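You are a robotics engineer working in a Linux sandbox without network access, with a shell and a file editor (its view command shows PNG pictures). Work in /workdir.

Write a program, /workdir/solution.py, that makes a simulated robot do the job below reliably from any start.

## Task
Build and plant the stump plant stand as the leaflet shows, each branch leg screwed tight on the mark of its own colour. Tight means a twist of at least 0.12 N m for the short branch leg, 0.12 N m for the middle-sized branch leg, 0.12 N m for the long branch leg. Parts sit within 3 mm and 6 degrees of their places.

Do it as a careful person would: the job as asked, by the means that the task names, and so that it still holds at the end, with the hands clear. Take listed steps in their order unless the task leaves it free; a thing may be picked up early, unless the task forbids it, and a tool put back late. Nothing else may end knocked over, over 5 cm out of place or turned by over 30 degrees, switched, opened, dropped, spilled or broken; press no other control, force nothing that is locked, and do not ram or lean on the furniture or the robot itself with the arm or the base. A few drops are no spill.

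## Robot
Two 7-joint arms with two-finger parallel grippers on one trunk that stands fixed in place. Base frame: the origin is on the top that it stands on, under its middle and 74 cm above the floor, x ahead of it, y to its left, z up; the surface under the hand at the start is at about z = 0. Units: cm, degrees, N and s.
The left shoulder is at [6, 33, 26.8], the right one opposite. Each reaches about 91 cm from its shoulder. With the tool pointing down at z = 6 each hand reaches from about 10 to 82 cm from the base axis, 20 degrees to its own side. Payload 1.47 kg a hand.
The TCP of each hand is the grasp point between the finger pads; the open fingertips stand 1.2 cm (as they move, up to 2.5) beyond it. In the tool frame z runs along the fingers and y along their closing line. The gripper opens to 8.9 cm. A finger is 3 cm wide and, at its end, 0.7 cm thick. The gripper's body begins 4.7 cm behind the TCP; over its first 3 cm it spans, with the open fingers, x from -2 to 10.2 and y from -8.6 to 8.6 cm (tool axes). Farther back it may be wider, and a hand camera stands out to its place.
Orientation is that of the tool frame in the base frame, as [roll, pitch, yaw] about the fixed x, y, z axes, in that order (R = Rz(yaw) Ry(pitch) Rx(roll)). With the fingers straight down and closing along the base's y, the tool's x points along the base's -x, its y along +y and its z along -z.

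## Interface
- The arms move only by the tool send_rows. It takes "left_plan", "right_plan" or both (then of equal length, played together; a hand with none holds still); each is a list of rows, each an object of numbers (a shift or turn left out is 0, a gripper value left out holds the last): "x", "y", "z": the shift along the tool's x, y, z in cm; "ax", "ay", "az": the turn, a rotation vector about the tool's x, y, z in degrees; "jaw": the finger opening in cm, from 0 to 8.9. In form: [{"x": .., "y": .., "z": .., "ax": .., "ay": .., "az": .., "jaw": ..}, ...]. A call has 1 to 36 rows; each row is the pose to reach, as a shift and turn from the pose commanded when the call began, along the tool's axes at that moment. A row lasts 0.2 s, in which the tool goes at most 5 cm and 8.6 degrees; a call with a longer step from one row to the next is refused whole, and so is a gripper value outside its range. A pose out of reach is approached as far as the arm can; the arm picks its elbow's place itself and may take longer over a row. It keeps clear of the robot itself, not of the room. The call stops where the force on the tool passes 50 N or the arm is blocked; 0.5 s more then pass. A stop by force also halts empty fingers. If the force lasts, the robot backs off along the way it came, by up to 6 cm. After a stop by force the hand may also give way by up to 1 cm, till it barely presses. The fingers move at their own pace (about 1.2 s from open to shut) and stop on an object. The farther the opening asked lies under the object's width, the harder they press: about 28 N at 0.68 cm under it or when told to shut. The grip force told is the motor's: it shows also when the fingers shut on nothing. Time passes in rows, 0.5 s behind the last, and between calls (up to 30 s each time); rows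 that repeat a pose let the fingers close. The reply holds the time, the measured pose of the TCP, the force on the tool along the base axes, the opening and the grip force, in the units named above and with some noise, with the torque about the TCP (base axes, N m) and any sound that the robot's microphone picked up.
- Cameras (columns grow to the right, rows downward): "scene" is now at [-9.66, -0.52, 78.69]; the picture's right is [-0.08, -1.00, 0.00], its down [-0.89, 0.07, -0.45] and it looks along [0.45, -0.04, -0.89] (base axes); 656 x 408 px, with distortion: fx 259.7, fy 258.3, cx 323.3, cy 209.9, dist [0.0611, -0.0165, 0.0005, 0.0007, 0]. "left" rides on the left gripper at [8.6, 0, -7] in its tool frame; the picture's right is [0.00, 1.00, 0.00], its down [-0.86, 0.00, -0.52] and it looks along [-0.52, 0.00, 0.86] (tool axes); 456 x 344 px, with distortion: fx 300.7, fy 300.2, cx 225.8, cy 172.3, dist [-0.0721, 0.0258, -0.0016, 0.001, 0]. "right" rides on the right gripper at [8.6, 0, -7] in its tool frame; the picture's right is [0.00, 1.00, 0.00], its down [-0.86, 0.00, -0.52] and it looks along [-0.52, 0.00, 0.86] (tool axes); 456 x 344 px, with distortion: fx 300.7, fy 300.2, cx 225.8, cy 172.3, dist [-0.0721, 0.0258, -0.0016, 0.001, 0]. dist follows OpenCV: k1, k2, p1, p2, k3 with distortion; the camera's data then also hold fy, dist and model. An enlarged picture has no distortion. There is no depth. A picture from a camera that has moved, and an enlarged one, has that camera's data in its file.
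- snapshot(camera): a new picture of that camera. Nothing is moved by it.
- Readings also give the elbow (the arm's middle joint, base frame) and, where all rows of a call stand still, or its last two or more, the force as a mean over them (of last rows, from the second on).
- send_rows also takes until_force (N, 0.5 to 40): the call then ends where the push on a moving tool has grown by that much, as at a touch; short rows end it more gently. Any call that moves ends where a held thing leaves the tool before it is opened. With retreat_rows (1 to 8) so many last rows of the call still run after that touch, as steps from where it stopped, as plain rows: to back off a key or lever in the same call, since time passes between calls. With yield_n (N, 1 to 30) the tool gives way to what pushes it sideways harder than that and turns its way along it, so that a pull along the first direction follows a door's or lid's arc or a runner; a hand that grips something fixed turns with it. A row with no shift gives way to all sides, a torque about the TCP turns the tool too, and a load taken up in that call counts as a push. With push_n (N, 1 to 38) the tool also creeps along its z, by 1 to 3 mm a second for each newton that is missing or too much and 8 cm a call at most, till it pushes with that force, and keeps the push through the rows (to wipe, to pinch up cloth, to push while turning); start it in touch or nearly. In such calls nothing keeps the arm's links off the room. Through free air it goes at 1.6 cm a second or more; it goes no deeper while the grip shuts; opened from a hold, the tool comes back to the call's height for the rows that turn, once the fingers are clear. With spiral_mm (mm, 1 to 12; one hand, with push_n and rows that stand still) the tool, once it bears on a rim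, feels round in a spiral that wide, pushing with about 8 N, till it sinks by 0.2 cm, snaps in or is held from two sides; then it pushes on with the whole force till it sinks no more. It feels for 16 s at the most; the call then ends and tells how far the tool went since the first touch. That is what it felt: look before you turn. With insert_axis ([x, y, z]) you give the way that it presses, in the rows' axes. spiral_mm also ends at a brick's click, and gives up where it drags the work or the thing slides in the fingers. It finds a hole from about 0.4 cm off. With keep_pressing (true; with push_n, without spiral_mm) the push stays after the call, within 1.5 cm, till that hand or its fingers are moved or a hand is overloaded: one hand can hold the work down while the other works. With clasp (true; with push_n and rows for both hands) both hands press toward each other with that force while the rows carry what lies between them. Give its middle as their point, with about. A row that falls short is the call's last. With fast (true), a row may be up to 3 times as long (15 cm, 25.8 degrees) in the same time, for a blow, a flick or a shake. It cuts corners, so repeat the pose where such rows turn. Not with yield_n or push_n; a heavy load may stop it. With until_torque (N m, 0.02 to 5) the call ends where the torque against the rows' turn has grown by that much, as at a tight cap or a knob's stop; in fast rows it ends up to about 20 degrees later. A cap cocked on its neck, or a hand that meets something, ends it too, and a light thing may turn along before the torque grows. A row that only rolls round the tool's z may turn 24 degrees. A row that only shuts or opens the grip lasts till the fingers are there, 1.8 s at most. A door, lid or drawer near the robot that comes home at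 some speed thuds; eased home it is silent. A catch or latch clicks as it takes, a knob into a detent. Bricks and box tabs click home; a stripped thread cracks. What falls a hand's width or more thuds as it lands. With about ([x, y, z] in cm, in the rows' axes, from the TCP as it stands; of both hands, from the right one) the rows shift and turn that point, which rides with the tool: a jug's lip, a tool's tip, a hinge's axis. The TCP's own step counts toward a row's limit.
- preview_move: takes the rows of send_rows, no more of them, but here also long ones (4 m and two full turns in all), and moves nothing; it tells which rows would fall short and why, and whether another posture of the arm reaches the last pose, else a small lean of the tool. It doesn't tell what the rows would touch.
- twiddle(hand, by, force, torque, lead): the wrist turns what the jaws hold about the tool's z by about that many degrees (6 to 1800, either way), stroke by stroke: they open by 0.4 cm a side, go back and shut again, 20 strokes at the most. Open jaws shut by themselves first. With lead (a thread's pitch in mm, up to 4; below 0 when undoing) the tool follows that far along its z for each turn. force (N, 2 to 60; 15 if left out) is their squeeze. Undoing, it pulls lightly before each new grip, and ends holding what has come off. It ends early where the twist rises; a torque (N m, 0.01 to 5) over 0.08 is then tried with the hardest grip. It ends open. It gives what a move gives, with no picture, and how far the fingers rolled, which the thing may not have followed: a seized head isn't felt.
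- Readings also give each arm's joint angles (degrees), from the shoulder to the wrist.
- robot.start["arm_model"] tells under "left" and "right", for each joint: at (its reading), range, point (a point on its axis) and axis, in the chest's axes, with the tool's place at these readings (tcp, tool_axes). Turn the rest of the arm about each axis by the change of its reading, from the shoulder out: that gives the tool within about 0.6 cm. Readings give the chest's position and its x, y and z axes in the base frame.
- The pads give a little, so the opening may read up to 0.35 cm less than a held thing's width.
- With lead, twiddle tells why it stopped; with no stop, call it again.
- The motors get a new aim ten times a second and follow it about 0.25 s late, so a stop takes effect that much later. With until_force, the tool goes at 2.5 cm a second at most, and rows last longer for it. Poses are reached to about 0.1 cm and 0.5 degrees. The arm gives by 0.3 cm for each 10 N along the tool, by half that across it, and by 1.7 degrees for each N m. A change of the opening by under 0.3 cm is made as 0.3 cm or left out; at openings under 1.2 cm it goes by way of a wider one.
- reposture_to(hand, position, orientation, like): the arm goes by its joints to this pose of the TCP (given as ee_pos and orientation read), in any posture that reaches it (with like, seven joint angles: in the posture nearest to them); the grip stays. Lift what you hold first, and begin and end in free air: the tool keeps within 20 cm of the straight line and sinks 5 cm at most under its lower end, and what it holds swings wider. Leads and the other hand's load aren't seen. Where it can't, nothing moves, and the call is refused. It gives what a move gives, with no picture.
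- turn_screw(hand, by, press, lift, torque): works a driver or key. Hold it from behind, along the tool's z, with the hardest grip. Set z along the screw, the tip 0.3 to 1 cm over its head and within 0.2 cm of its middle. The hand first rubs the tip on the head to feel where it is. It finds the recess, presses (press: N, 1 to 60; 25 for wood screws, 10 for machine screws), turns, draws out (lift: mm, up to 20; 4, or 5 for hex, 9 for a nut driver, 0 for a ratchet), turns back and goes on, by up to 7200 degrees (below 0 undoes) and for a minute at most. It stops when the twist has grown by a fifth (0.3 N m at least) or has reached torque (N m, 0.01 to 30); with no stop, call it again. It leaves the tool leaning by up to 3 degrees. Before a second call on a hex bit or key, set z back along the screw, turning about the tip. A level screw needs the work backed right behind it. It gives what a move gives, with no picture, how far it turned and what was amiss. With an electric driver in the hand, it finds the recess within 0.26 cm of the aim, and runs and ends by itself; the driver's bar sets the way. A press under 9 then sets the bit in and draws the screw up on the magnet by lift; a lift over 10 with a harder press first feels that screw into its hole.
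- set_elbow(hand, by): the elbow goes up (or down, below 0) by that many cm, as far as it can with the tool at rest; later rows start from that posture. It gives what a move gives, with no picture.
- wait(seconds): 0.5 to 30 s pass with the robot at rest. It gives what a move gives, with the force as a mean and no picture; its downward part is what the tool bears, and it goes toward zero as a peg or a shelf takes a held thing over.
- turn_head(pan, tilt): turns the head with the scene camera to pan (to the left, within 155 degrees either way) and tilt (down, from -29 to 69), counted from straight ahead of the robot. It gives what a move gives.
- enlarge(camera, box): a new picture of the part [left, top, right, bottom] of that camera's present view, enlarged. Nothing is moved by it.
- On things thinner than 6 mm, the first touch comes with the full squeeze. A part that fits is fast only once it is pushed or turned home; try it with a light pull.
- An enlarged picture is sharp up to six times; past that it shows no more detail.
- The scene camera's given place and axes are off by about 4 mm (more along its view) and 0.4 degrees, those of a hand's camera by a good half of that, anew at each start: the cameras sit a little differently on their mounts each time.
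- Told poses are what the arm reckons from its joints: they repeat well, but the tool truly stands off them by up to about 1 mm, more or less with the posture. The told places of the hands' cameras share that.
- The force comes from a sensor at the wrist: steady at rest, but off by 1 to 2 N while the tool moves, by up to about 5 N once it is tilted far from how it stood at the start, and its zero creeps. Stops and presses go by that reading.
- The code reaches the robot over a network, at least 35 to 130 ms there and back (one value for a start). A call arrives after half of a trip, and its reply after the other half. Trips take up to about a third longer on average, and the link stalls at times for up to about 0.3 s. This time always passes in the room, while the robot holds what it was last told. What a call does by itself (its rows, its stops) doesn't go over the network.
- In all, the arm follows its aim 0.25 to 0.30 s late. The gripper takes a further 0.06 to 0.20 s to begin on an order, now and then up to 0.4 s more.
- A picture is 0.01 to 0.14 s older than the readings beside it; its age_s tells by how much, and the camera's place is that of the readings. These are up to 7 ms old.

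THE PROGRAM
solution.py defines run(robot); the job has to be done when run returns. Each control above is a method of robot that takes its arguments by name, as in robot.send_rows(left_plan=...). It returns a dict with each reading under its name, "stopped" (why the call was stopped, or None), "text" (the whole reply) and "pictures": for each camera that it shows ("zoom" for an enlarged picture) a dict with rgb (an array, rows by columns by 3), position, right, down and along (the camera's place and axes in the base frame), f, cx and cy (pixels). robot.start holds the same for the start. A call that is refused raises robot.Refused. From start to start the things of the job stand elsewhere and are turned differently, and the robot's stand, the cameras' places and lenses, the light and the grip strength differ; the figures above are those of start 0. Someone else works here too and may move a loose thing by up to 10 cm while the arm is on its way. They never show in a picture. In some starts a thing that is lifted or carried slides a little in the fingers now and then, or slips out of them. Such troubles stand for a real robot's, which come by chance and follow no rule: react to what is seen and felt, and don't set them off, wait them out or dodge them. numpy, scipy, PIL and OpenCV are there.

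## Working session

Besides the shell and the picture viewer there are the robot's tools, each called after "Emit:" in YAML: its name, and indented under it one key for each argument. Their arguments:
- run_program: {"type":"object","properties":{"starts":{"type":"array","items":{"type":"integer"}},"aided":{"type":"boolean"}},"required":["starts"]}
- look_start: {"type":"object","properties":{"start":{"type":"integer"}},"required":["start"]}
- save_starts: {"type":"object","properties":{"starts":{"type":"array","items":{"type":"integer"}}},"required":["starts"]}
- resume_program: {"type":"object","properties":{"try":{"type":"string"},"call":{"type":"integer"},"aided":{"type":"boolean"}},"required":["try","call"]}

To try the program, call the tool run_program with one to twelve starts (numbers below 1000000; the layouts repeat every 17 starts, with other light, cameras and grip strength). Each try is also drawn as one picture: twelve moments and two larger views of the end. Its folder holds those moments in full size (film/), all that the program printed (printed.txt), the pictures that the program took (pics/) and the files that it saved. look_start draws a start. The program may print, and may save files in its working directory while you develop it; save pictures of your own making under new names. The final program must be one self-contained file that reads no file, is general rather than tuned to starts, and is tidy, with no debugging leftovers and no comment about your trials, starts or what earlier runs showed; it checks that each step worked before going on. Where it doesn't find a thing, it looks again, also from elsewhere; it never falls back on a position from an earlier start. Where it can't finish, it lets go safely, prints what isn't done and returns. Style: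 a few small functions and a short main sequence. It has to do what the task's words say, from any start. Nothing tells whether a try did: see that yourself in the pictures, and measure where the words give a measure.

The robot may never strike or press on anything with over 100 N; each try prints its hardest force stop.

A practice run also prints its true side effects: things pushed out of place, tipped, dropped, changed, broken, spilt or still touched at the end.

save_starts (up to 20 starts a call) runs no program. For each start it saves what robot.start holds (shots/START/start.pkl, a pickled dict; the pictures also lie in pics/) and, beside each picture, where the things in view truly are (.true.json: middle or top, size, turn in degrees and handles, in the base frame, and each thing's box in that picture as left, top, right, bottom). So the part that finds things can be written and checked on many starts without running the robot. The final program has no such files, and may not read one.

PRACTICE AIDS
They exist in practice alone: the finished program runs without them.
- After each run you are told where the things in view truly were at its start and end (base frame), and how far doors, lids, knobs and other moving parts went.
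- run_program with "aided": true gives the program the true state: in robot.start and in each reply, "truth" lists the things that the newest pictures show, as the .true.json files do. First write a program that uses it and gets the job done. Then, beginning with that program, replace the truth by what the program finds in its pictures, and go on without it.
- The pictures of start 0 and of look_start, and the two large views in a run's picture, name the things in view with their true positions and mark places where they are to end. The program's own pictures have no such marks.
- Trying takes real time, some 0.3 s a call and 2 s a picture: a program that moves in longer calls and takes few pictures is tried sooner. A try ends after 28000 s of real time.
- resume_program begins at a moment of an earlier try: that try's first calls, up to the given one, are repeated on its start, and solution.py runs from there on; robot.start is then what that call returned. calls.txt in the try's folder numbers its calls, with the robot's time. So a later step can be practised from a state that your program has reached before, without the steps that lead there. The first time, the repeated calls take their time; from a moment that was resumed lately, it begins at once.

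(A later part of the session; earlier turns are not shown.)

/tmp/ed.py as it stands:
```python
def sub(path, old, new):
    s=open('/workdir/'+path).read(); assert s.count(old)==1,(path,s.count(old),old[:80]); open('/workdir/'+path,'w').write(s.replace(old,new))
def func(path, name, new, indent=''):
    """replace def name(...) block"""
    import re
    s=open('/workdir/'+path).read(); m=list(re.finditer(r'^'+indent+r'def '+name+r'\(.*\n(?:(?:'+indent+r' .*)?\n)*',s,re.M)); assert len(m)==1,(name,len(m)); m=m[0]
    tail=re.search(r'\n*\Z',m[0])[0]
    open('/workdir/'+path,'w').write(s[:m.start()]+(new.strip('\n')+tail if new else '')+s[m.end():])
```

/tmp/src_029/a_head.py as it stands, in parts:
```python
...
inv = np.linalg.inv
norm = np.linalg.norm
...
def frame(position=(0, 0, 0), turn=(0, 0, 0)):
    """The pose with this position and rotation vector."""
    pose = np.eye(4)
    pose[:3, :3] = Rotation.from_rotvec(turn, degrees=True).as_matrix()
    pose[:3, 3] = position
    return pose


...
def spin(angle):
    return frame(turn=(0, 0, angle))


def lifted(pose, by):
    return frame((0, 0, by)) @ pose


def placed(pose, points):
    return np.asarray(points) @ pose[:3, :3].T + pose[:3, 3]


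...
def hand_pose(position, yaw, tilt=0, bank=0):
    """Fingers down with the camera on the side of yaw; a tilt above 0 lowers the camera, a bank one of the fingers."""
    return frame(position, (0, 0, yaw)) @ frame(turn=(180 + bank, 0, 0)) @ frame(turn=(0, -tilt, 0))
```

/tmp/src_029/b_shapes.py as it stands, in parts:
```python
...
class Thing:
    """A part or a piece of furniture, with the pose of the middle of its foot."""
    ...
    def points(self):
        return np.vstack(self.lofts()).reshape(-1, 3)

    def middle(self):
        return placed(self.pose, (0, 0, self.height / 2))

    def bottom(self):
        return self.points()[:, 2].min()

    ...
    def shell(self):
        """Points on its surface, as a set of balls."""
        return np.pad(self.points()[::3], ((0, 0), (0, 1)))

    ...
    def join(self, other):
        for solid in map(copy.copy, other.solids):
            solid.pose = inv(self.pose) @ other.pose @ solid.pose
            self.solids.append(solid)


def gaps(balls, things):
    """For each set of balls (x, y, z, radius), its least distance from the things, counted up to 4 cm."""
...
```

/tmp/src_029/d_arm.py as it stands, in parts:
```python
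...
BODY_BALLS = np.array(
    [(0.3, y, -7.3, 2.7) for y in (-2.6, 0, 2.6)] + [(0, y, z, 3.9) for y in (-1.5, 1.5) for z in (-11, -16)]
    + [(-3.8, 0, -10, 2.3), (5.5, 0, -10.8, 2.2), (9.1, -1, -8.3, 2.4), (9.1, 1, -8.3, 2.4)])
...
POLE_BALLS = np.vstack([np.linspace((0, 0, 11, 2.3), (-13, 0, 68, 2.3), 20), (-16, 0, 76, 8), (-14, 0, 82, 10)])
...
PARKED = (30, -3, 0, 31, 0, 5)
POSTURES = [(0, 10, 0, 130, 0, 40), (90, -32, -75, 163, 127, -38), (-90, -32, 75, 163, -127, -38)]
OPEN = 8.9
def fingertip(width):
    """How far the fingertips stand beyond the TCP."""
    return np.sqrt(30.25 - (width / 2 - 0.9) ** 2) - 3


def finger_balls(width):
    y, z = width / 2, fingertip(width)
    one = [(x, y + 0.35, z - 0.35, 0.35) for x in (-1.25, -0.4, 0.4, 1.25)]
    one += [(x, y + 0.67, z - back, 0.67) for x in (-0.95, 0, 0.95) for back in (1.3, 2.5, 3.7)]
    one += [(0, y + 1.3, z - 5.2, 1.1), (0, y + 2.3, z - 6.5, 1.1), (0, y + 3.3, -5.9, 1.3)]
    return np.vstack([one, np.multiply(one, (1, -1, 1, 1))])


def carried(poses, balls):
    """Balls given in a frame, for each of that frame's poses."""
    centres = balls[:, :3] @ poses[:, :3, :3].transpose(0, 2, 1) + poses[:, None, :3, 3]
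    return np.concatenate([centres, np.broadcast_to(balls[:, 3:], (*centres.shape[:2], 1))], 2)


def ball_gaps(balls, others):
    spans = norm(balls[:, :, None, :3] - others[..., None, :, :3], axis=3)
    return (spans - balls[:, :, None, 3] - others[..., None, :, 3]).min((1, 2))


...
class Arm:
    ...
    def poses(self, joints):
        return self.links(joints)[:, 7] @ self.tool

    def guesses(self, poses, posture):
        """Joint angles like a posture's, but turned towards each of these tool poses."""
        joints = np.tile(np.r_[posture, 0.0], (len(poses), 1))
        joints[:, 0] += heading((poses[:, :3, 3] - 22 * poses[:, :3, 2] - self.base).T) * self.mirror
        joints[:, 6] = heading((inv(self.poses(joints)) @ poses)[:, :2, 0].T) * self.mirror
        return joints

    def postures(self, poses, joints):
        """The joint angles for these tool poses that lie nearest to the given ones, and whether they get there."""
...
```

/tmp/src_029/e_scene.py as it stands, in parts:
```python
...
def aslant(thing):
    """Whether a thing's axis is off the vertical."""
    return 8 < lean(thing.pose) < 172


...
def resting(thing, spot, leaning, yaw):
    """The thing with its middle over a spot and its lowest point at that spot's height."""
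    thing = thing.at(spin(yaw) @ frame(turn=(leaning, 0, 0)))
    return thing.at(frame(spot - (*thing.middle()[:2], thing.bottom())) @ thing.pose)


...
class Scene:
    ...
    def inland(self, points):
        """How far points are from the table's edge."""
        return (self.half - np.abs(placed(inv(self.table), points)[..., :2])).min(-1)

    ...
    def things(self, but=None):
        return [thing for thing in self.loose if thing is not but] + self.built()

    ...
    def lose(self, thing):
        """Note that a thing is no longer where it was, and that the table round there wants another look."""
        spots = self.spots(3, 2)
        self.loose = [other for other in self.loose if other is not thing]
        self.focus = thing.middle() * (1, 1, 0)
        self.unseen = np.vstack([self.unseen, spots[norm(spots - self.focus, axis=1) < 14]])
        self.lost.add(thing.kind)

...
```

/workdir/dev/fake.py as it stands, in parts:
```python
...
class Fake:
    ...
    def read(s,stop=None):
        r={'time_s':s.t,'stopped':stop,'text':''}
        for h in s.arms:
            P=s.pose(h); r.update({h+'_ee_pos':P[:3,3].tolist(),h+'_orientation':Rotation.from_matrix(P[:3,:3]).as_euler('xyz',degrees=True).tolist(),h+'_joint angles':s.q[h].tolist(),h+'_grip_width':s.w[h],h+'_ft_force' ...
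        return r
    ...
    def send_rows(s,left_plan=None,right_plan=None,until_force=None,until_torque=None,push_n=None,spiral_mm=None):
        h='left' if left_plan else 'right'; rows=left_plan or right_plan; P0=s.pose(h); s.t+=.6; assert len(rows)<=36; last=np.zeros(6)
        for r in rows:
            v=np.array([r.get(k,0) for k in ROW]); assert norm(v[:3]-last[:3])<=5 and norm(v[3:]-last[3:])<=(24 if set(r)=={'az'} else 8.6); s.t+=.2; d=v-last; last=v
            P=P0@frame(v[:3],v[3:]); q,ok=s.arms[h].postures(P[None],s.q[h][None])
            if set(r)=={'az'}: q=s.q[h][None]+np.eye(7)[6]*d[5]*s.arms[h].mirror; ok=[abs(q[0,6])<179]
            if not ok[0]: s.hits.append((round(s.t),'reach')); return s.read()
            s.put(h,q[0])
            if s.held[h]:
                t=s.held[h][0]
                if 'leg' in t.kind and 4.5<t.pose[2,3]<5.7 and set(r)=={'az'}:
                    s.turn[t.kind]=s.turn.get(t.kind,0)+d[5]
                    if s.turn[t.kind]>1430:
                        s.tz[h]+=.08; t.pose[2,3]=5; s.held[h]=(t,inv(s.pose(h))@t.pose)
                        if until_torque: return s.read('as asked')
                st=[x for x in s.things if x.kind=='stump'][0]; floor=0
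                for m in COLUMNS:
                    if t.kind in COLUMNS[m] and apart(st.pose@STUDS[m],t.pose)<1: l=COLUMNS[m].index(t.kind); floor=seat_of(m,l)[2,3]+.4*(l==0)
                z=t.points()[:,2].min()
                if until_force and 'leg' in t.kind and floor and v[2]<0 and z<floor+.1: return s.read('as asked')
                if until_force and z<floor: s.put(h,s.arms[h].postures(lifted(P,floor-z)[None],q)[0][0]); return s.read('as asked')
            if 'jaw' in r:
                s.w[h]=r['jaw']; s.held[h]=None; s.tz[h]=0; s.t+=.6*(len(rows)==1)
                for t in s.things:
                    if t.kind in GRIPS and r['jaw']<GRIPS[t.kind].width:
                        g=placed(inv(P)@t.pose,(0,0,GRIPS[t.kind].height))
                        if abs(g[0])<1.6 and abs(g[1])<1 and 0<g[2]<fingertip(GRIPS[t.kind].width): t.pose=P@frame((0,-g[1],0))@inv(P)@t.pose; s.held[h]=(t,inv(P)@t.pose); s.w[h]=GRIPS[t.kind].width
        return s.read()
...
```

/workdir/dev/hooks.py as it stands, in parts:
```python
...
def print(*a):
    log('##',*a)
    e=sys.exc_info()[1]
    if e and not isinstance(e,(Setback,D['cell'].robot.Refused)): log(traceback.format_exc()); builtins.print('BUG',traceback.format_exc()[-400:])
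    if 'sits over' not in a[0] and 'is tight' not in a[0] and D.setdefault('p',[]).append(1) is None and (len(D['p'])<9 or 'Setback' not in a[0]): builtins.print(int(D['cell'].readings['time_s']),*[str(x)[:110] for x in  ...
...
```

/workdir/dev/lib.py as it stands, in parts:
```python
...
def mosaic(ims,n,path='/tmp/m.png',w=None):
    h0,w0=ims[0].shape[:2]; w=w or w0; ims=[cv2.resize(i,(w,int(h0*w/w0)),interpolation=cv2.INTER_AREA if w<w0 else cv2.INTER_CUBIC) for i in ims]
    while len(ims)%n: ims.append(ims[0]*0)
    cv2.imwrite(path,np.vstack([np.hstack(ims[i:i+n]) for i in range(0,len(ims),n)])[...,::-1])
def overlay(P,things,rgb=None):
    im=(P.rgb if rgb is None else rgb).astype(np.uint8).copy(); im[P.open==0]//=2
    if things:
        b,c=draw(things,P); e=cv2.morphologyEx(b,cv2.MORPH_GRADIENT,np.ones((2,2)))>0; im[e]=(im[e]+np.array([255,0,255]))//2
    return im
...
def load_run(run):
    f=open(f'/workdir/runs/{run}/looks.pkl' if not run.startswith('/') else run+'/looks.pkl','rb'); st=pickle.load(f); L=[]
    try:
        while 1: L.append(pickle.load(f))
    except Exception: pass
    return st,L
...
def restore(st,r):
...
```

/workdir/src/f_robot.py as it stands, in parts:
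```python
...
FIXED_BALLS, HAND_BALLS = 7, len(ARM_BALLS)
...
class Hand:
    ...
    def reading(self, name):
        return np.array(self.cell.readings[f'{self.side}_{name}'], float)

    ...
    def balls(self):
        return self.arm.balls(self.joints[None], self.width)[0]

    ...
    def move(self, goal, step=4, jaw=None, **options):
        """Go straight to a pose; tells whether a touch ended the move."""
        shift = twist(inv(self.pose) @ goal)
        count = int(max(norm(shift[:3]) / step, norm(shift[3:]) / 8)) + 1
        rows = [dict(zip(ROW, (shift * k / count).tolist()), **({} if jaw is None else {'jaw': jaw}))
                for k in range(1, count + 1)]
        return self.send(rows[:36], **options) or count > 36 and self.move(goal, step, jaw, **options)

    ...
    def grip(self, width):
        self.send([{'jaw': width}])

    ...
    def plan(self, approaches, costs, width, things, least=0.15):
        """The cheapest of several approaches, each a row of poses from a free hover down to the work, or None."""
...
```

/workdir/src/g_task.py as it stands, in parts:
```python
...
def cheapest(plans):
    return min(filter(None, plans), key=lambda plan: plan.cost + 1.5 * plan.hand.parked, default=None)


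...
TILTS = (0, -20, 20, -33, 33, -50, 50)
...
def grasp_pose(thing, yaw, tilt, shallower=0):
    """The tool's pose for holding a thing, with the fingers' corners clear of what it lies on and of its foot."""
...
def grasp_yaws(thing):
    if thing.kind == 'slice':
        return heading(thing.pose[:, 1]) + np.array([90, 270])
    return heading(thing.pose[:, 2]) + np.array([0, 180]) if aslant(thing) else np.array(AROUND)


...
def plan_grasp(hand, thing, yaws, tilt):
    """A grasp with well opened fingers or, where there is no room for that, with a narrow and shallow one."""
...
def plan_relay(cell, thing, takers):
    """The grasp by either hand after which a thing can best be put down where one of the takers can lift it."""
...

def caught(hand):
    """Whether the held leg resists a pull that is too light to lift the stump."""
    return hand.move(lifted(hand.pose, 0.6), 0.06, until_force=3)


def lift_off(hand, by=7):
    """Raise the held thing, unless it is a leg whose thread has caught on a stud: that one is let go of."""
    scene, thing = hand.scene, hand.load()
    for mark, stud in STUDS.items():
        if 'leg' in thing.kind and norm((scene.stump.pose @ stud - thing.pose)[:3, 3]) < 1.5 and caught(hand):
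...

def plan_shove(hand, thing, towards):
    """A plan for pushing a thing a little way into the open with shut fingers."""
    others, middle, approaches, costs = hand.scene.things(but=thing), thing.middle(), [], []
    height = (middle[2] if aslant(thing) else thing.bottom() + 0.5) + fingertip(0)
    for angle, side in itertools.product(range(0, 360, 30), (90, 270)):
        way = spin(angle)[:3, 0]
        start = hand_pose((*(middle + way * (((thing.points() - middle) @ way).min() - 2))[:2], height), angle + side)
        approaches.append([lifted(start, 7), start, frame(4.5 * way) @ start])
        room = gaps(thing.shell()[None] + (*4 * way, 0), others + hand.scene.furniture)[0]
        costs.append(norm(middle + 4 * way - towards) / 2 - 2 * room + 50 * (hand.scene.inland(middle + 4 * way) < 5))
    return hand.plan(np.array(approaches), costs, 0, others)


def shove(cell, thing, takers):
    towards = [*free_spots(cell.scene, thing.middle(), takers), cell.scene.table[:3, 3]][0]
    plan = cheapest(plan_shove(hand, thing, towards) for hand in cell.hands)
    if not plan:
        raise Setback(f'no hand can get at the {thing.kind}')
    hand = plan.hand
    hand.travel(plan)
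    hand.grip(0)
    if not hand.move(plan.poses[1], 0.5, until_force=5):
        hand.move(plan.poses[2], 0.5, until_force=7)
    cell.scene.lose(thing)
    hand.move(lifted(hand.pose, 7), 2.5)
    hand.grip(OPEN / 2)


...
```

View /workdir/runs/030_start50/film.png

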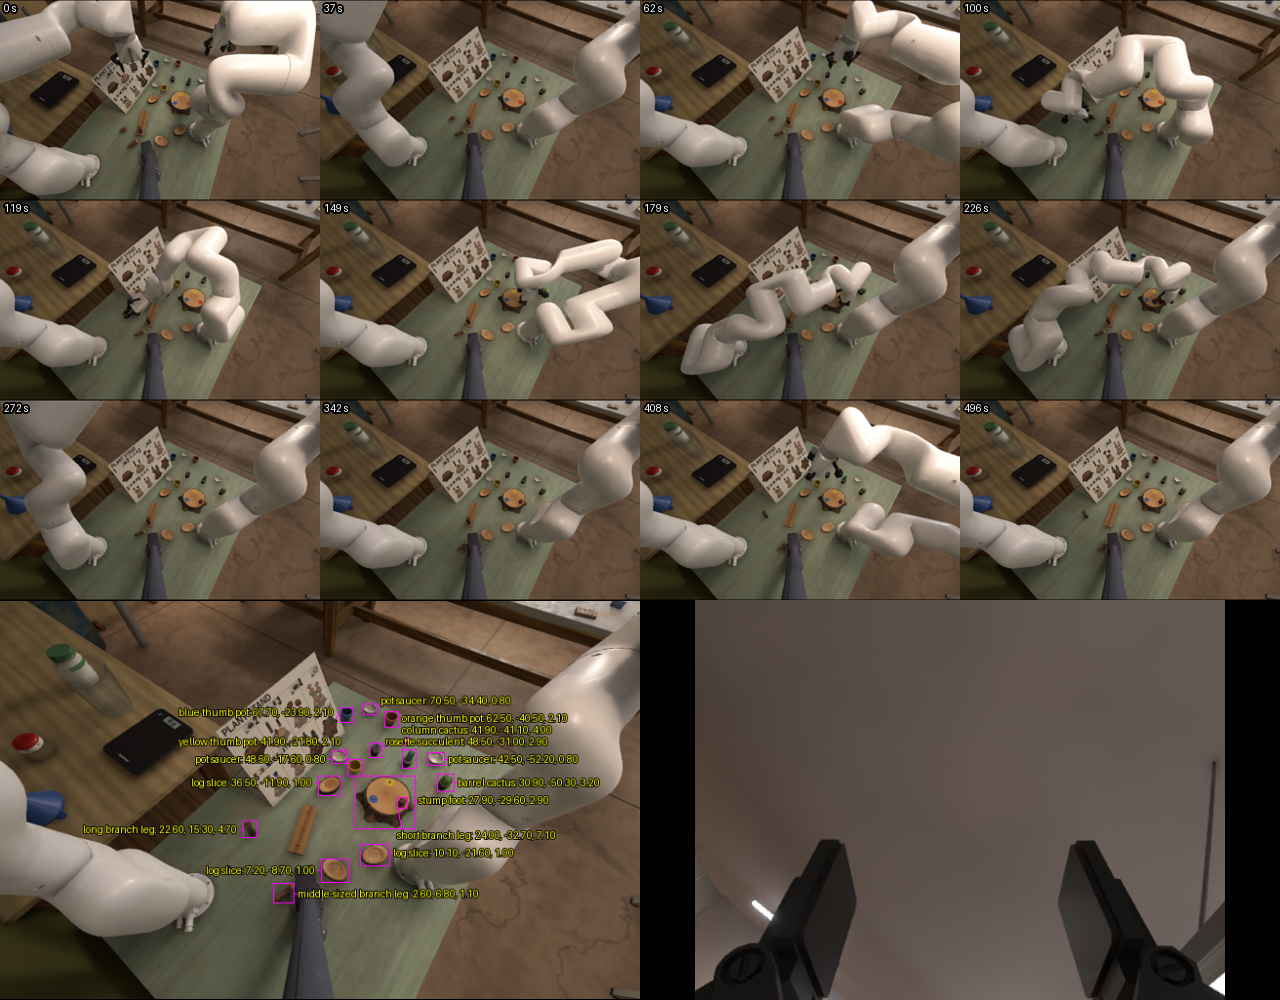

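```bash
cd /workdir && cat dev/lib.py; cat src/d_arm.py; sed -n 60,153p src/b_shapes.py
```

```text
import pickle,sys,time,glob,os
for _n in sorted(glob.glob('/workdir/src/*.py')): exec(compile(open(_n).read(),_n,'exec'))
np.set_printoptions(suppress=True,linewidth=160)
_s=open('/workdir/dev/train0.py').read(); exec(_s[_s.index('NAMES='):_s.index('if __name__')])
def mosaic(ims,n,path='/tmp/m.png',w=None):
    h0,w0=ims[0].shape[:2]; w=w or w0; ims=[cv2.resize(i,(w,int(h0*w/w0)),interpolation=cv2.INTER_AREA if w<w0 else cv2.INTER_CUBIC) for i in ims]
    while len(ims)%n: ims.append(ims[0]*0)
    cv2.imwrite(path,np.vstack([np.hstack(ims[i:i+n]) for i in range(0,len(ims),n)])[...,::-1])
def overlay(P,things,rgb=None):
    im=(P.rgb if rgb is None else rgb).astype(np.uint8).copy(); im[P.open==0]//=2
    if things:
        b,c=draw(things,P); e=cv2.morphologyEx(b,cv2.MORPH_GRADIENT,np.ones((2,2)))>0; im[e]=(im[e]+np.array([255,0,255]))//2
    return im
def prep(st,p,r,ref=None,mount=np.eye(4)):
    P=Picture(p,mount)
    for side in('left','right'): P.hide(Arm(st,side).balls(np.array([r[side+'_joint angles']]),8.9)[0]+(0,0,0,1))
    P.hide(POLE_BALLS)
    for so in SHAPES['post']: P.open[P.area(Thing('post',np.eye(4),[so]).points())]=0
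    if ref is None:
        g=np.mgrid[10:46:1,-25:26:1].reshape(2,-1).T; px=P.project(np.c_[g,0*g[:,0]]); ok=P.read(P.open,px)>0; px=px[ok].astype(int); ref=np.median(P.rgb[px[:,1],px[:,0]],0)
    P.sort_colours(ref); return P,ref
PAL={'table':(90,130,100),'grey':(255,255,255),'wood':(230,180,110),'bark':(100,60,30),'soil':(0,0,0),'yellow':(255,255,0),'red':(255,0,0),'blue':(0,80,255),'purple':(170,60,220),'teal':(0,200,200),'green':(0,230,0)}
def paint(P):
    im=sum(P.odds[k][...,None]*np.array(v) for k,v in PAL.items()); return (im+(1-sum(P.odds[k] for k in PAL))[...,None]*np.array([255,0,255])).astype(np.uint8)
def load_run(run):
    f=open(f'/workdir/runs/{run}/looks.pkl' if not run.startswith('/') else run+'/looks.pkl','rb'); st=pickle.load(f); L=[]
    try:
        while 1: L.append(pickle.load(f))
    except Exception: pass
    return st,L
class Stub:
    class Refused(Exception): pass
def restore(st,r):
    R=Stub(); R.start=st; c=Cell(R); c.readings.update(r['readings']); s=c.scene
    s.furniture=[Thing(k,p) for k,p in r['furniture']]; s.table,s.half=r['table']
    for k,p,t in r['loose']: s.loose.append(Thing(k,p)); s.loose[-1].trust=t
    if r['stump'] is not None: s.stump=Thing('stump',r['stump'])
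    s.mounted={a:Thing(*b) for a,b in r['mounted'].items()}
    for h,x in zip(c.hands,r['held']):
        h.held=x and Thing(*x); h.parked=h.pose[2,3]>90
        if h.side==r['camera']: h.mount=r['mount']
    if r['ref'] is not None: c.table_colours[r['camera']]=r['ref']
    d=dict(r['data'],rgb=cv2.imdecode(r['data']['rgb'],1))
    return c,c.develop(r['camera'],d,r['mount']),d

# ---------------------------------------------------------------- the arms

# Balls (link, x, y, z, radius) that enclose the right arm when it stands straight up, from its base axis.
ARM_BALLS = np.array([
    (0, 0, 0, 0, 6.6), (0, -6.5, 0, 3.5, 3.5), (0, 0, 0, 6, 5.4), (0, 0, 0, 10.5, 5.4), (0, 0, 0, 15, 5.4),
    (1, 0, 0, 20, 5.5), (1, 0, 1, 26.8, 5.8),
    (2, 0, 8, 26.8, 5.6), (2, 0, 8, 32, 5.4), (2, 0, 6.5, 37, 5.3), (2, 0, 1, 40, 5), (2, 0, 0, 45, 5),
    (3, 1, 1, 50, 5.2), (3, 5.2, -0.5, 56.1, 5.2), (3, 5.2, 4, 55.5, 5),
    (4, 5.2, -6, 56.1, 4.9), (4, 1.5, -6, 61, 4.7), (4, -2, -4.5, 66, 4.7), (4, -2.5, 0, 68, 4.6), (4, -2.5, 0, 73, 4.5),
    (5, -2.5, 0, 78, 4.7), (5, -2.5, 2.5, 84, 4.7), (5, -2.5, -2.5, 84, 4.7), (5, -2.5, 3, 90.3, 4.6),
    (5, -2.5, -3, 90.3, 4.6),
    (6, -6, 0, 90.3, 4.5), (6, -10.1, 0, 88.5, 4.6), (6, -10.1, 0, 94, 4.5)])
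# Balls (x, y, z, radius) in the tool frame for the gripper's body and the camera.
BODY_BALLS = np.array(
    [(0.3, y, -7.3, 2.7) for y in (-2.6, 0, 2.6)] + [(0, y, z, 3.9) for y in (-1.5, 1.5) for z in (-11, -16)]
    + [(-3.8, 0, -10, 2.3), (5.5, 0, -10.8, 2.2), (9.1, -1, -8.3, 2.4), (9.1, 1, -8.3, 2.4)])
BALL = np.array([point / norm(point) for point in itertools.product((-1, -0.4, 0.4, 1), repeat=3)])
# Balls round the post in the robot's middle and the head on it.
POLE_BALLS = np.vstack([np.linspace((0, 0, 11, 2.3), (-13, 0, 68, 2.3), 20), (-16, 0, 76, 8), (-14, 0, 82, 10)])
# Joint angles: out of the way; elbow up; and with the forearm rolled over, which reaches nearer to the shoulder.
PARKED = (30, -3, 0, 31, 0, 5)
POSTURES = [(0, 10, 0, 130, 0, 40), (90, -32, -75, 163, 127, -38), (-90, -32, 75, 163, -127, -38)]
OPEN = 8.9


def fingertip(width):
    """How far the fingertips stand beyond the TCP."""
    return np.sqrt(30.25 - (width / 2 - 0.9) ** 2) - 3


def finger_balls(width):
    y, z = width / 2, fingertip(width)
    one = [(x, y + 0.35, z - 0.35, 0.35) for x in (-1.25, -0.4, 0.4, 1.25)]
    one += [(x, y + 0.67, z - back, 0.67) for x in (-0.95, 0, 0.95) for back in (1.3, 2.5, 3.7)]
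    one += [(0, y + 1.3, z - 5.2, 1.1), (0, y + 2.3, z - 6.5, 1.1), (0, y + 3.3, -5.9, 1.3)]
    return np.vstack([one, np.multiply(one, (1, -1, 1, 1))])


def carried(poses, balls):
    """Balls given in a frame, for each of that frame's poses."""
    centres = balls[:, :3] @ poses[:, :3, :3].transpose(0, 2, 1) + poses[:, None, :3, 3]
    return np.concatenate([centres, np.broadcast_to(balls[:, 3:], (*centres.shape[:2], 1))], 2)


def ball_gaps(balls, others):
    spans = norm(balls[:, :, None, :3] - others[..., None, :, :3], axis=3)
    return (spans - balls[:, :, None, 3] - others[..., None, :, 3]).min((1, 2))


def stride(start, end):
    """The way between postures, in degrees that count the more the nearer their joint is to the shoulder."""
    return np.abs(np.subtract(end, start)) @ (1, 1, 0.75, 0.75, 0.5, 0.5, 0.25)


def skin(balls, margin):
    """Points round these balls."""
    return (balls[:, None, :3] + (balls[:, None, 3:] + margin) * BALL).reshape(-1, 3)


class Arm:
    """The kinematics and the shape of one arm, for many postures at once."""

    def __init__(self, start, side):
        model = start['arm_model'][side]
        chest = np.vstack([np.c_[np.transpose(start['chest axes']), start['chest position']], (0, 0, 0, 1)])
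        tool = chest @ frame(model['tcp'], Rotation.from_matrix(np.transpose(model['tool_axes'])).as_rotvec(degrees=True))
        self.low, self.high = np.transpose(model['range']) + np.array([[4], [-4]])
        self.low[3] = 31
        self.base = placed(chest, model['point'][0]) * (1, 1, 0)
        self.mirror = 1 if side == 'right' else -1
        self.screws = np.zeros((7, 4, 4))
        for screw, axis, point in zip(self.screws, model['axis'], placed(chest, model['point'])):
            screw[:3, :3] = np.cross(np.eye(3), chest[:3, :3] @ axis / norm(axis))
            screw[:3, 3] = -screw[:3, :3] @ point
        straighten = self.links(-np.array([model['at']]))[0]
        self.screws = straighten[:7] @ self.screws @ inv(straighten[:7])
        self.tool = straighten[7] @ tool

    def links(self, joints):
        """How far each link is displaced from the straight posture."""
        angle = np.radians(joints)[..., None, None]
        turns = np.eye(4) + np.sin(angle) * self.screws + (1 - np.cos(angle)) * (self.screws @ self.screws)
        still = np.broadcast_to(np.eye(4), (len(joints), 4, 4))
        return np.stack(list(itertools.accumulate(turns.transpose(1, 0, 2, 3), np.matmul, initial=still)), 1)

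    def poses(self, joints):
        return self.links(joints)[:, 7] @ self.tool

    def guesses(self, poses, posture):
        """Joint angles like a posture's, but turned towards each of these tool poses."""
        joints = np.tile(np.r_[posture, 0.0], (len(poses), 1))
        joints[:, 0] += heading((poses[:, :3, 3] - 22 * poses[:, :3, 2] - self.base).T) * self.mirror
        joints[:, 6] = heading((inv(self.poses(joints)) @ poses)[:, :2, 0].T) * self.mirror
        return joints

    def postures(self, poses, joints):
        """The joint angles for these tool poses that lie nearest to the given ones, and whether they get there."""
        joints = np.array(joints, float)
        for _ in range(25):
            links = self.links(joints)
            tool = links[:, 7] @ self.tool
            turn = Rotation.from_matrix(poses[:, :3, :3] @ tool[:, :3, :3].transpose(0, 2, 1)).as_rotvec()
            error = np.c_[poses[:, :3, 3] - tool[:, :3, 3], 20 * turn]
            screws = links[:, :7] @ self.screws @ inv(links[:, :7])
            speeds = np.dstack([(screws @ tool[:, None, :, 3:])[..., :3, 0], 20 * screws[..., [2, 0, 1], [1, 2, 0]]])
            stiffness = (1, 1, 25, 1, 2, 1, 1) + 1e4 * ((joints == self.low) | (joints == self.high))
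            step = np.linalg.solve(speeds @ speeds.transpose(0, 2, 1) + stiffness[:, None] * np.eye(7),
                                   speeds @ error[..., None])[..., 0]
            joints += np.degrees(step / (np.abs(step).max(1, keepdims=True) / 0.4).clip(1))
            joints[:, :6] = joints[:, :6].clip(self.low[:6], self.high[:6])
            joints[:, 6] = (joints[:, 6] + 180) % 360 - 180
        return joints, (norm(error, axis=1) < 0.05) & (np.abs(joints[:, 6]) < self.high[6])

    def balls(self, joints, width):
        """Balls round the links, then the gripper's body, then the fingers."""
        links = self.links(joints)
        centres = np.c_[ARM_BALLS[:, 1:4] * (1, self.mirror, 1) + self.base, np.ones(len(ARM_BALLS))]
        arm = (links[:, ARM_BALLS[:, 0].astype(int)] @ centres[..., None])[..., 0]
        arm[..., 3] = ARM_BALLS[:, 4]
        return np.concatenate([arm, carried(links[:, 7] @ self.tool, np.vstack([BODY_BALLS, finger_balls(width)]))], 1)

STRIP += [Solid([(1.21, 0.27, 'plank'), (2.1, 0.27, 'plank'), (2.1, 0, None)], (x, 0)) for x in (-6, 0, 6)]

SHAPES = {
    'leaflet': [Solid([(0, (21, 0.1), 'grey'), (30.5, (21, 0.1), None)], (0, -9.65), square=True, roll=-30),
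                Solid([(0, (21, 9.5), 'rough'), (0.3, (21, 9.5), 'rough'), (0.3, 0, None)], square=True)],
    'wall': [Solid([(0, (20, 150), 'room'), (150, (20, 150), None)], (-20, 0), square=True)],
    'bench': [Solid([(0, (150, 40), 'room'), (16, (150, 40), 'room'), (16, (150, 25), 'room'), (40, (150, 25), None)],
                    (0, 40), square=True)],
    'post': [Solid([(0, 5.4, 'room'), (5.5, 5.4, 'room'), (9, 4.2, None)]),
             Solid([(8, (9.8, 2.8), 'room'), (12, (9.8, 2.8), None)], (-2.3, 0), square=True)],
    'stump': STUMP,
    'strip': STRIP,
    'slice': [Solid([(0, 0, 'wood'), (0, (3.95, 2.65), 'bark'), (0, (4.2, 2.9), 'bark'), (2, (4.2, 2.9), 'bark'),
                     (2, (3.95, 2.65), 'wood'), (2, 1.85, 'wood'), (1.6, 1.85, 'wood'), (1.6, 0, None)])],
    'saucer': [Solid([(0, 0, 'grey'), (0, 1.7, 'grey'), (0.5, 1.7, 'grey'), (0.5, 2.62, 'grey'),
                      (1.6, 2.62, 'grey'), (1.6, 2.35, 'grey'), (0.55, 2.35, 'grey'), (0.55, 0, None)])],
    'orange pot': pot_shape('red'),
    'blue pot': pot_shape('blue'),
    'yellow pot': pot_shape('yellow'),
    'rosette': plant_shape('purple', [(3.1, 0.7), (4.3, 1.6), (5.8, 0.6), (5.8, 0)]),
    'barrel cactus': plant_shape('green', [(3.1, 1.0), (3.9, 1.55), (4.7, 1.7), (5.5, 1.5), (6.2, 0.8), (6.4, 0)]),
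    'column cactus': plant_shape('teal', [(3.1, 1.15), (7.1, 1.15), (7.7, 0.8), (8, 0)]),
    'long leg': leg_shape(8.25, 'blue'),
    'middle leg': leg_shape(5.65, 'yellow'),
    'short leg': leg_shape(3.05, 'red'),
}


class Thing:
    """A part or a piece of furniture, with the pose of the middle of its foot."""

    def __init__(self, kind, pose, solids=None):
        self.kind, self.pose, self.solids = kind, pose, list(solids or SHAPES[kind])
        self.height, self.face = self.solids[0].points[..., 2].max(), self.solids[0].points[-1, 0, 2]
        self.trust, self.error, self.setbacks = 0, np.inf, 0

    def at(self, pose):
        return Thing(self.kind, pose, self.solids)

    def lofts(self):
        return [placed(self.pose @ solid.pose, solid.points) for solid in self.solids]

    def points(self):
        return np.vstack(self.lofts()).reshape(-1, 3)

    def middle(self):
        return placed(self.pose, (0, 0, self.height / 2))

    def bottom(self):
        return self.points()[:, 2].min()

    def floor(self):
        """The height at which something would stand on or in it."""
        return self.pose[2, 3] + self.face

    def beside(self, spots):
        """How far spots are to the side of that floor."""
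        return self.solids[0].distance(placed(inv(self.pose), spots) * (1, 1, 0) + (0, 0, self.face))

    def radius(self):
        return norm(self.points() - self.middle(), axis=1).max()

    def shell(self):
        """Points on its surface, as a set of balls."""
        return np.pad(self.points()[::3], ((0, 0), (0, 1)))

    def turned(self, turn):
        """A copy that is turned about its middle."""
        return self.at(frame(self.middle(), turn) @ frame(-self.middle()) @ self.pose)

    def follow(self, seen):
        """Take over a newly seen pose, unless it only confirms one that was seen better."""
        if seen.error < 1.4 * self.error or norm(seen.middle() - self.middle()) > 1.5 * seen.error:
            self.pose, self.trust, self.error = seen.pose, seen.trust, seen.error

    def join(self, other):
        for solid in map(copy.copy, other.solids):
            solid.pose = inv(self.pose) @ other.pose @ solid.pose
            self.solids.append(solid)


def gaps(balls, things):
    """For each set of balls (x, y, z, radius), its least distance from the things, counted up to 4 cm."""
    flat = balls.reshape(-1, 4)
    gap = np.full(len(flat), 4.0)
    for thing in things:
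        points = thing.points()
        reach = flat[:, 3:] + 4
        near = np.flatnonzero(((flat[:, :3] > points.min(0) - reach) & (flat[:, :3] < points.max(0) + reach)).all(1))
        for solid in thing.solids if len(near) else ():
            distance = solid.distance(placed(inv(thing.pose @ solid.pose), flat[near, :3]))
            gap[near] = np.minimum(gap[near], distance - flat[near, 3])
    return gap.reshape(balls.shape[:-1]).min(-1)
```

```bash
cd /workdir && cat > /tmp/t71.py <<'E'
exec(open('/workdir/dev/lib.py').read())
# free-air z force with the tool near vertical
F=[]
for d in sorted(glob.glob('/workdir/runs/029_*')):
    if '57' in d: continue
    st,L=load_run(d.split('/')[-1])
    for r in L:
        if r['by']=='mount' and any(r['held']): F.append([r['readings']['time_s'],*r['readings'][r['camera']+'_ft_force']])
F=np.array(F); print(len(F),np.percentile(F[:,3],[0,5,50,95,100]),np.percentile(norm(F[:,1:3],axis=1),[50,95,100]))
st,L=load_run('030_start50')
r=[r for r in L if r['by']=='choose' or r['by']=='view'][-1] if 0 else L[-1]
print([(x['k'],x['by'],round(x['readings']['time_s'])) for x in L][-16:])
c,P,d=restore(st,L[-1]); s=c.scene
leg=[t for t in s.loose if t.kind=='middle leg'][0]; print(leg.middle(),leg.pose[:3,2])
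for hand in c.hands:
  for yaw in grasp_yaws(leg):
    for tilt in (0,-20,20,-33,33,-50,50,-62,62):
        pose=grasp_pose(leg,yaw,tilt); w=2.8
        B=carried(pose[None],np.vstack([BODY_BALLS,finger_balls(w)]))
        g=gaps(B,s.furniture[:1])[0]; gp=ball_gaps(B,POLE_BALLS)[0]; go=gaps(B,s.things(but=leg))[0]
        if g>-0.3:
            p=plan_grasp(hand,leg,[yaw],tilt); 
            reach=[bool(hand.arm.postures(pose[None],hand.arm.guesses(pose[None],q))[1][0]) for q in POSTURES]
            print(hand.side,round(yaw),tilt,'post %.1f pole %.1f other %.1f low %.1f'%(g,gp,go,(B[0,:len(BODY_BALLS),2]-B[0,:len(BODY_BALLS),3]).min()),reach,p and round(p.cost,1))
k=[x for x in L if x['camera']!='scene' and 320<x['readings']['time_s']<330][-1]
c,P,d=restore(st,k); mosaic([d['rgb'],overlay(P,c.scene.loose+c.scene.furniture[:1])],2)
E
python3 /tmp/t71.py
```

```text
176 [-1.6   -1.2   -0.4    0.525  1.2  ] [0.50990195 1.3        1.80277564]
[(26, 'survey', 342), (27, 'peer', 354), (28, 'pick_up', 367), (29, 'close_on', 388), (30, 'set_down', 393), (31, 'peer', 410), (32, 'peer', 415), (33, 'peer', 421), (34, 'survey', 432), (35, 'survey', 432), (36, 'peer', 445), (37, 'peer', 453), (38, 'peer', 460), (39, 'peer', 468), (40, 'peer', 476), (41, 'peer', 484)]
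[2.80286638 6.86385039 1.15345   ] [-0.46448029  0.88558346  0.        ]
```

View /tmp/m.png

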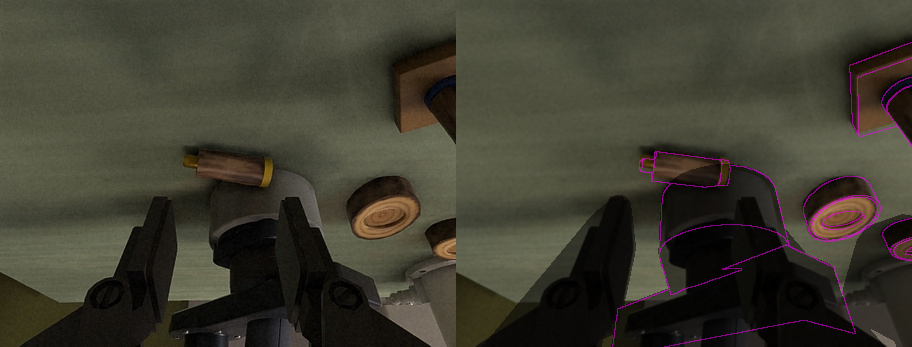

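```bash
cd /workdir && cat > /tmp/t72.py <<'E'
exec(open('/workdir/dev/lib.py').read())
st,L=load_run('030_start50'); c,P,d=restore(st,L[-1]); s=c.scene
for h in c.hands:
    c.readings[h.side+'_joint angles']=[*PARKED,0]; h.parked=True
real=[t for t in s.loose if t.kind=='middle leg'][0]; s.loose=[]; s.unseen=np.zeros((0,3))
rng=np.random.default_rng(int(sys.argv[1])); N=int(sys.argv[2])
def test(t):
    s.loose=[t]; t0=time.process_time(); r=plan_relay(c,t,c.hands); t1=time.process_time(); sh=None
    if not r:
        sh=cheapest(plan_shove(h,t,np.array([35,10,0])) for h in c.hands)
    return ('G' if r else 'S' if sh else '-'),round(t1-t0,1),round(time.process_time()-t1,1),r or sh
r=test(real); print('real',r[:3],r[3] and (r[3].hand.side,r[3].cost,r[3].poses[1:,:3,3].round(1).tolist()))
for name,centre,R in (('post',np.zeros(3),5.4),('base',c.hands[0].arm.base,6.6)):
    out=[]
    for i in range(N):
        kind=['middle leg','short leg','long leg','blue pot','barrel cactus','slice','saucer'][i%7]
        while 1:
            a=rng.uniform(-100,100); p=centre+placed(spin(a),(R+rng.uniform(1,5),0,0))
            t=resting(Thing(kind,np.eye(4)),p,{'blue pot':76,'barrel cactus':80,'slice':0,'saucer':0}.get(kind,90),rng.uniform(0,360))
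            if R<norm((t.points()-centre)[:,:2],axis=1).min()<R+1.5: break
        r=test(t); out.append('%s%s'%(kind[:2],r[0])+('(%d)'%a if r[0]=='-' else ''))
    print(name,' '.join(out),r[1:3])
E
(OMP_NUM_THREADS=1 python3 /tmp/t72.py 0 21 & OMP_NUM_THREADS=1 python3 /tmp/t72.py 1 21; wait)
```

```text
real ('-', 0.5, 0.2) None
post miS sh-(-59) loG blG baS slS saG mi-(-61) shG loG blS baS sl-(45) saG mi-(99) sh-(-85) lo-(17) bl-(-26) baS sl-(1) saG (2.9, 0.0)
base mi-(92) sh-(69) loG blG baG sl-(21) saG mi-(-10) sh-(-93) lo-(43) bl-(30) baG sl-(92) sa-(74) mi-(85) shG lo-(29) bl-(-44) ba-(0) sl-(89) saG (1.9, 0.0)
real ('-', 0.5, 0.2) None
post mi-(27) sh-(-40) loS blG ba-(37) sl-(44) saG miG sh-(-32) lo-(86) blS ba-(7) slS saG miG sh-(-31) lo-(-17) blG baG slS saG (3.5, 0.0)
base miG sh-(34) loG bl-(61) ba-(98) slG saG mi-(82) sh-(40) lo-(86) bl-(79) ba-(42) slG sa-(50) miG shG lo-(57) bl-(43) ba-(-69) sl-(64) saG (2.3, 0.0)
```

```bash
cd /workdir && cat > /tmp/e31.py <<'E'
exec(open('/tmp/ed.py').read())
G='src/g_task.py'
func(G,'plan_shove','''
def plan_shove(hand, thing, towards):
    """A plan for pushing a thing a little way into the open with shut fingers, which lean if they have to."""
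    scene, middle, approaches, costs = hand.scene, thing.middle(), [], []
    others, height = scene.things(but=thing), middle[2] if aslant(thing) else thing.bottom() + 0.5
    posts = np.vstack([each.balls()[:FIXED_BALLS] for each in hand.cell.hands])
    for angle, aside in itertools.product(range(0, 360, 30), (0, -2, 2)):
        course = frame((*middle[:2], 0), (0, 0, angle))
        way, points = course[:3, 0], placed(inv(course), thing.points())
        behind = points[np.abs(points[:, 1] - aside) < 2, 0].min(initial=0) - 1.7
        pushed = thing.shell()[None] + (*4 * way, 0)
        room = min(gaps(pushed, others + scene.furniture)[0], ball_gaps(pushed, posts)[0])
        cost = norm(middle + 4 * way - towards) / 2 - 2 * room + abs(aside) + 50 * (scene.inland(middle + 4 * way) < 5)
        for side, tilt in itertools.product((90, 270), TILTS) if room > -1 else ():
            tip = placed(course, (behind, aside, max(height, 0.3 + abs(tilt) / 40)))
            start = hand_pose(tip, angle + side, tilt) @ frame((0, 0, -fingertip(0)))
            approaches.append([start @ frame((0, 0, -7)), start, frame(4.5 * way) @ start])
            costs.append(cost + abs(tilt) / 15)
    return hand.plan(np.array(approaches), costs, 0, others) if approaches else None
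''')
sub(G,'''    cell.scene.lose(thing)
    hand.move(lifted(hand.pose, 7), 2.5)
    hand.grip(OPEN / 2)''','''    cell.scene.lose(thing)
    hand.move(hand.pose @ frame((0, 0, -7)), 2.5)
    hand.grip(OPEN / 2)''')
E
python3 /tmp/e31.py; (OMP_NUM_THREADS=1 python3 /tmp/t72.py 0 21 & OMP_NUM_THREADS=1 python3 /tmp/t72.py 1 21; wait)
```

```text
real ('S', 0.5, 3.2) ('right', np.float64(18.071720567052107), [[-1.5, 8.8, 3.1], [2.4, 11.1, 3.1]])
post miS shS loG blG baS slS saG miS shG loG blS baS slS saG miS shS loS blS baS slS saG (2.3, 0.0)
base mi-(92) sh-(69) loG blG baG slS saG miS shS lo-(43) blS baG sl-(92) sa-(74) mi-(85) shG loS blS baS sl-(89) saG (2.1, 0.0)
real ('S', 0.5, 3.1) ('right', np.float64(18.071720567052107), [[-1.5, 8.8, 3.1], [2.4, 11.1, 3.1]])
post miS shS loS blG baS slS saG miG shS loS blS baS slS saG miG shS loS blG baG slS saG (3.3, 0.0)
base miG shS loG bl-(61) ba-(98) slG saG mi-(82) sh-(40) lo-(86) bl-(79) ba-(42) slG sa-(50) miG shG lo-(57) blS baS sl-(64) saG (2.2, 0.0)
```

```bash
cd /workdir && cat > /tmp/e32.py <<'E'
exec(open('/tmp/ed.py').read())
G='src/g_task.py'
sub(G,".min(initial=0) - 1.7",".min(initial=0) - 2")
func(G,'caught','''
def caught(hand):
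    """Whether the held leg resists a pull that grows in steps too small to lift the stump."""
    for _ in range(9):
        hand.move(lifted(hand.pose, 0.08))
        if hand.reading('ft_force')[2] < -3.5:
            return True
    return False
''')
sub('dev/fake.py',"                if until_force and 'leg' in t.kind and floor and v[2]<0 and z<floor+.1: return s.read('as asked')\n","                if not until_force and 'leg' in t.kind and floor and -.1<v[2]<-.05 and z<floor+.2: return dict(s.read(),**{h+'_ft_force':[0,0,-5]})\n")
E
python3 /tmp/e32.py; grep -l " shove " runs/*/log.txt; for f in $(grep -l " shove " runs/02[68]*/log.txt); do grep -A6 " shove " $f | grep -v "route\|look" | cut -c1-140 | head -12; done; python3 dev/score.py 026
```

```text
runs/020_start20/log.txt
runs/020_start22/log.txt
runs/020_start27/log.txt
runs/021_start28/log.txt
runs/026_start34/log.txt
runs/026_start37/log.txt
runs/026_start41/log.txt
runs/028_start1/log.txt
runs/028_start4/log.txt
runs/028_start6/log.txt
runs/029_start52/log.txt
runs/029_start57/log.txt
runs/030_start50/log.txt
1523.6 shove slice 0.70 [-2,-14]
1548.8  lose slice 0.70 [-2,-14] shove
1551.5  NOROUTE right [32.0, -34.0, 63.0, 155.0, -139.0, -49.0, 121.0] [80.0, -42.0, -0.0, 142.0, -0.0, 80.0, 50.0] [10.76, -6.32, 28.94] [0
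1551.5 peer -> missing ['slice']
 305.0 shove middle leg 0.72 [31,42] L90
 390.1  lose middle leg 0.72 [31,42] L90 shove
 400.5  admit middle leg 0.68 [34,41] L90 err [-0.04, 0.05, 0.05] lean 90/90 dyaw -89.7
 400.5 peer -> missing []
--
1192.6 shove yellow pot 0.95 [81,-21]
1192.6 ## Setback: no hand can get at the yellow pot.
1200.7  locate_stand -> True [36.38, -22.32, 31.27] err [-0.42, 0.08, 0.0] lean 0/0 dyaw -0.7
1200.7 survey -> strip 0.81 [35,10] | rosette 0.41 [60,-22] | barrel 0.63 [73,-35] | column 0.58 [56,-10] | yellow pot 0.95 [81,-21] missing
1200.7 inspect
--
1298.5 shove yellow pot 0.82 [82,-21]
 673.9 shove slice 0.80 [-1,-15]
 673.9 ## Setback: no hand can get at the slice.
 684.2  locate_stand -> True [28.0, -21.04, -132.18] err [0.2, 0.26, 0.0] lean 0/0 dyaw -0.2
 684.2 survey -> strip 0.63 [27,12] | orange pot 0.86 [67,-16] | blue pot 0.76 [34,-39] | yellow pot 0.81 [57,-27] | rosette 0.60 [75,-22] |
 684.2 inspect
1095.3 shove column 0.36 [45,-14] L80
1109.7  lose column 0.36 [45,-14] L80 shove
1115.5  admit column 0.38 [45,-13] L99 err [0.07, 0.13, -0.23] lean 99/80 dyaw 71.9
1115.5 peer -> missing []
--
1158.7 shove column 0.46 [45,-13] L88
1172.2  lose column 0.46 [45,-13] L88 shove
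1178.7  lose long leg 0.49 [32,-14] L180 review
1178.7  admit column 0.40 [49,-12] L99 err [0.0, 0.02, -0.03] lean 99/100 dyaw -87.5
1276.2 shove barrel 0.55 [74,34]
1276.2 ## Setback: no hand can get at the barrel cactus.
1284.6  follow_leaflet -> [40.74, 33.15, -1.48]
1284.6  locate_stand -> True [44.28, -1.32, 0.6] err [-0.12, 0.18, 0.0] lean 0/0 dyaw 0.6
1059.0 shove barrel 0.49 [43,-28]
1076.0  lose barrel 0.49 [43,-28] shove
1082.7  admit barrel 0.56 [45,-31] err [-0.53, 1.61, 1.4] lean 0/99
1082.7 peer -> missing []
34 sau 0.10 pot 0.22>0.22 pl 0.20 y1 | sau 0.00 pot 0.00>0.00 pl 0.00 y2 | sau 0.14 pot 0.00>0.00 pl 0.10 y1
35 sau 0.14 pot 0.22>0.22 pl 0.20 y1 | sau 0.10 pot 0.14>0.14 pl 0.14 y1 | sau 0.10 pot 0.14>0.22 pl 0.14 y1
36 sau 0.00 pot 0.10>0.10 pl 0.00 y0 | sau 0.10 pot 0.10>0.20 pl 0.10 y1 | sau 0.10 pot 0.10>0.10 pl 0.14 y0
37 sau 0.00 pot 0.14>0.14 pl 0.20 y1 | sau 0.00 pot 0.10>0.10 pl 0.00 y0 | sau 0.00 pot 0.10>0.14 pl 0.10 y4
38 sau 0.10 pot 0.00>0.14 pl 0.14 y0 | sau 0.10 pot 0.14>0.14 pl 0.10 y2 | sau 0.00 pot 0.00>0.00 pl 0.10 y0
39 sau 0.00 pot 0.00>0.00 pl 0.10 y1 | sau 0.00 pot 0.00>0.00 pl 0.10 y1 | sau 0.00 pot 0.10>0.10 pl 0.10 y0
40 sau 0.10 pot 0.10>0.10 pl 0.14 y0 | sau 0.14 pot 0.14>0.14 pl 0.22 y0 | sau 0.10 pot 0.14>0.14 pl 0.10 y0
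41 sau 0.00 pot 0.10>0.00 pl 0.14 y3 | sau 0.14 pot 0.14>0.14 pl 0.10 y1 | sau 0.10 pot 0.14>0.14 pl 0.14 y1
43 sau 0.10 pot 0.14>0.10 pl 0.10 y3 | sau 0.00 pot 0.10>0.10 pl 0.14 y3 | sau 0.00 pot 0.00>0.10 pl 0.14 y1
46 sau 0.14 pot 0.14>0.14 pl 0.20 y1 | sau 0.10 pot 0.20>0.20 pl 0.32 y1 | sau 0.14 pot 0.14>0.14 pl 0.14 y1
47 sau 0.00 pot 0.10>0.14 pl 0.20 y1 | sau 0.14 pot 0.10>0.00 pl 0.00 y1 | sau 0.10 pot 0.14>0.22 pl 0.22 y1
48 sau 0.14 pot 0.14>0.14 pl 0.22 y1 | sau 0.14 pot 0.22>0.28 pl 0.28 y2 | sau 0.10 pot 0.10>0.10 pl 0.14 y1
slice [0.   0.1  0.14]; saucer [0.1  0.14 0.14]; pot0 [0.1  0.17 0.22]; pot [0.14 0.22 0.28]; potrel [0.1  0.2  0.22]; plant [0.14 0.22 0.32]; plantrel [0.1  0.14 0.14]; yaw [1.  2.5 4. ]; 
```

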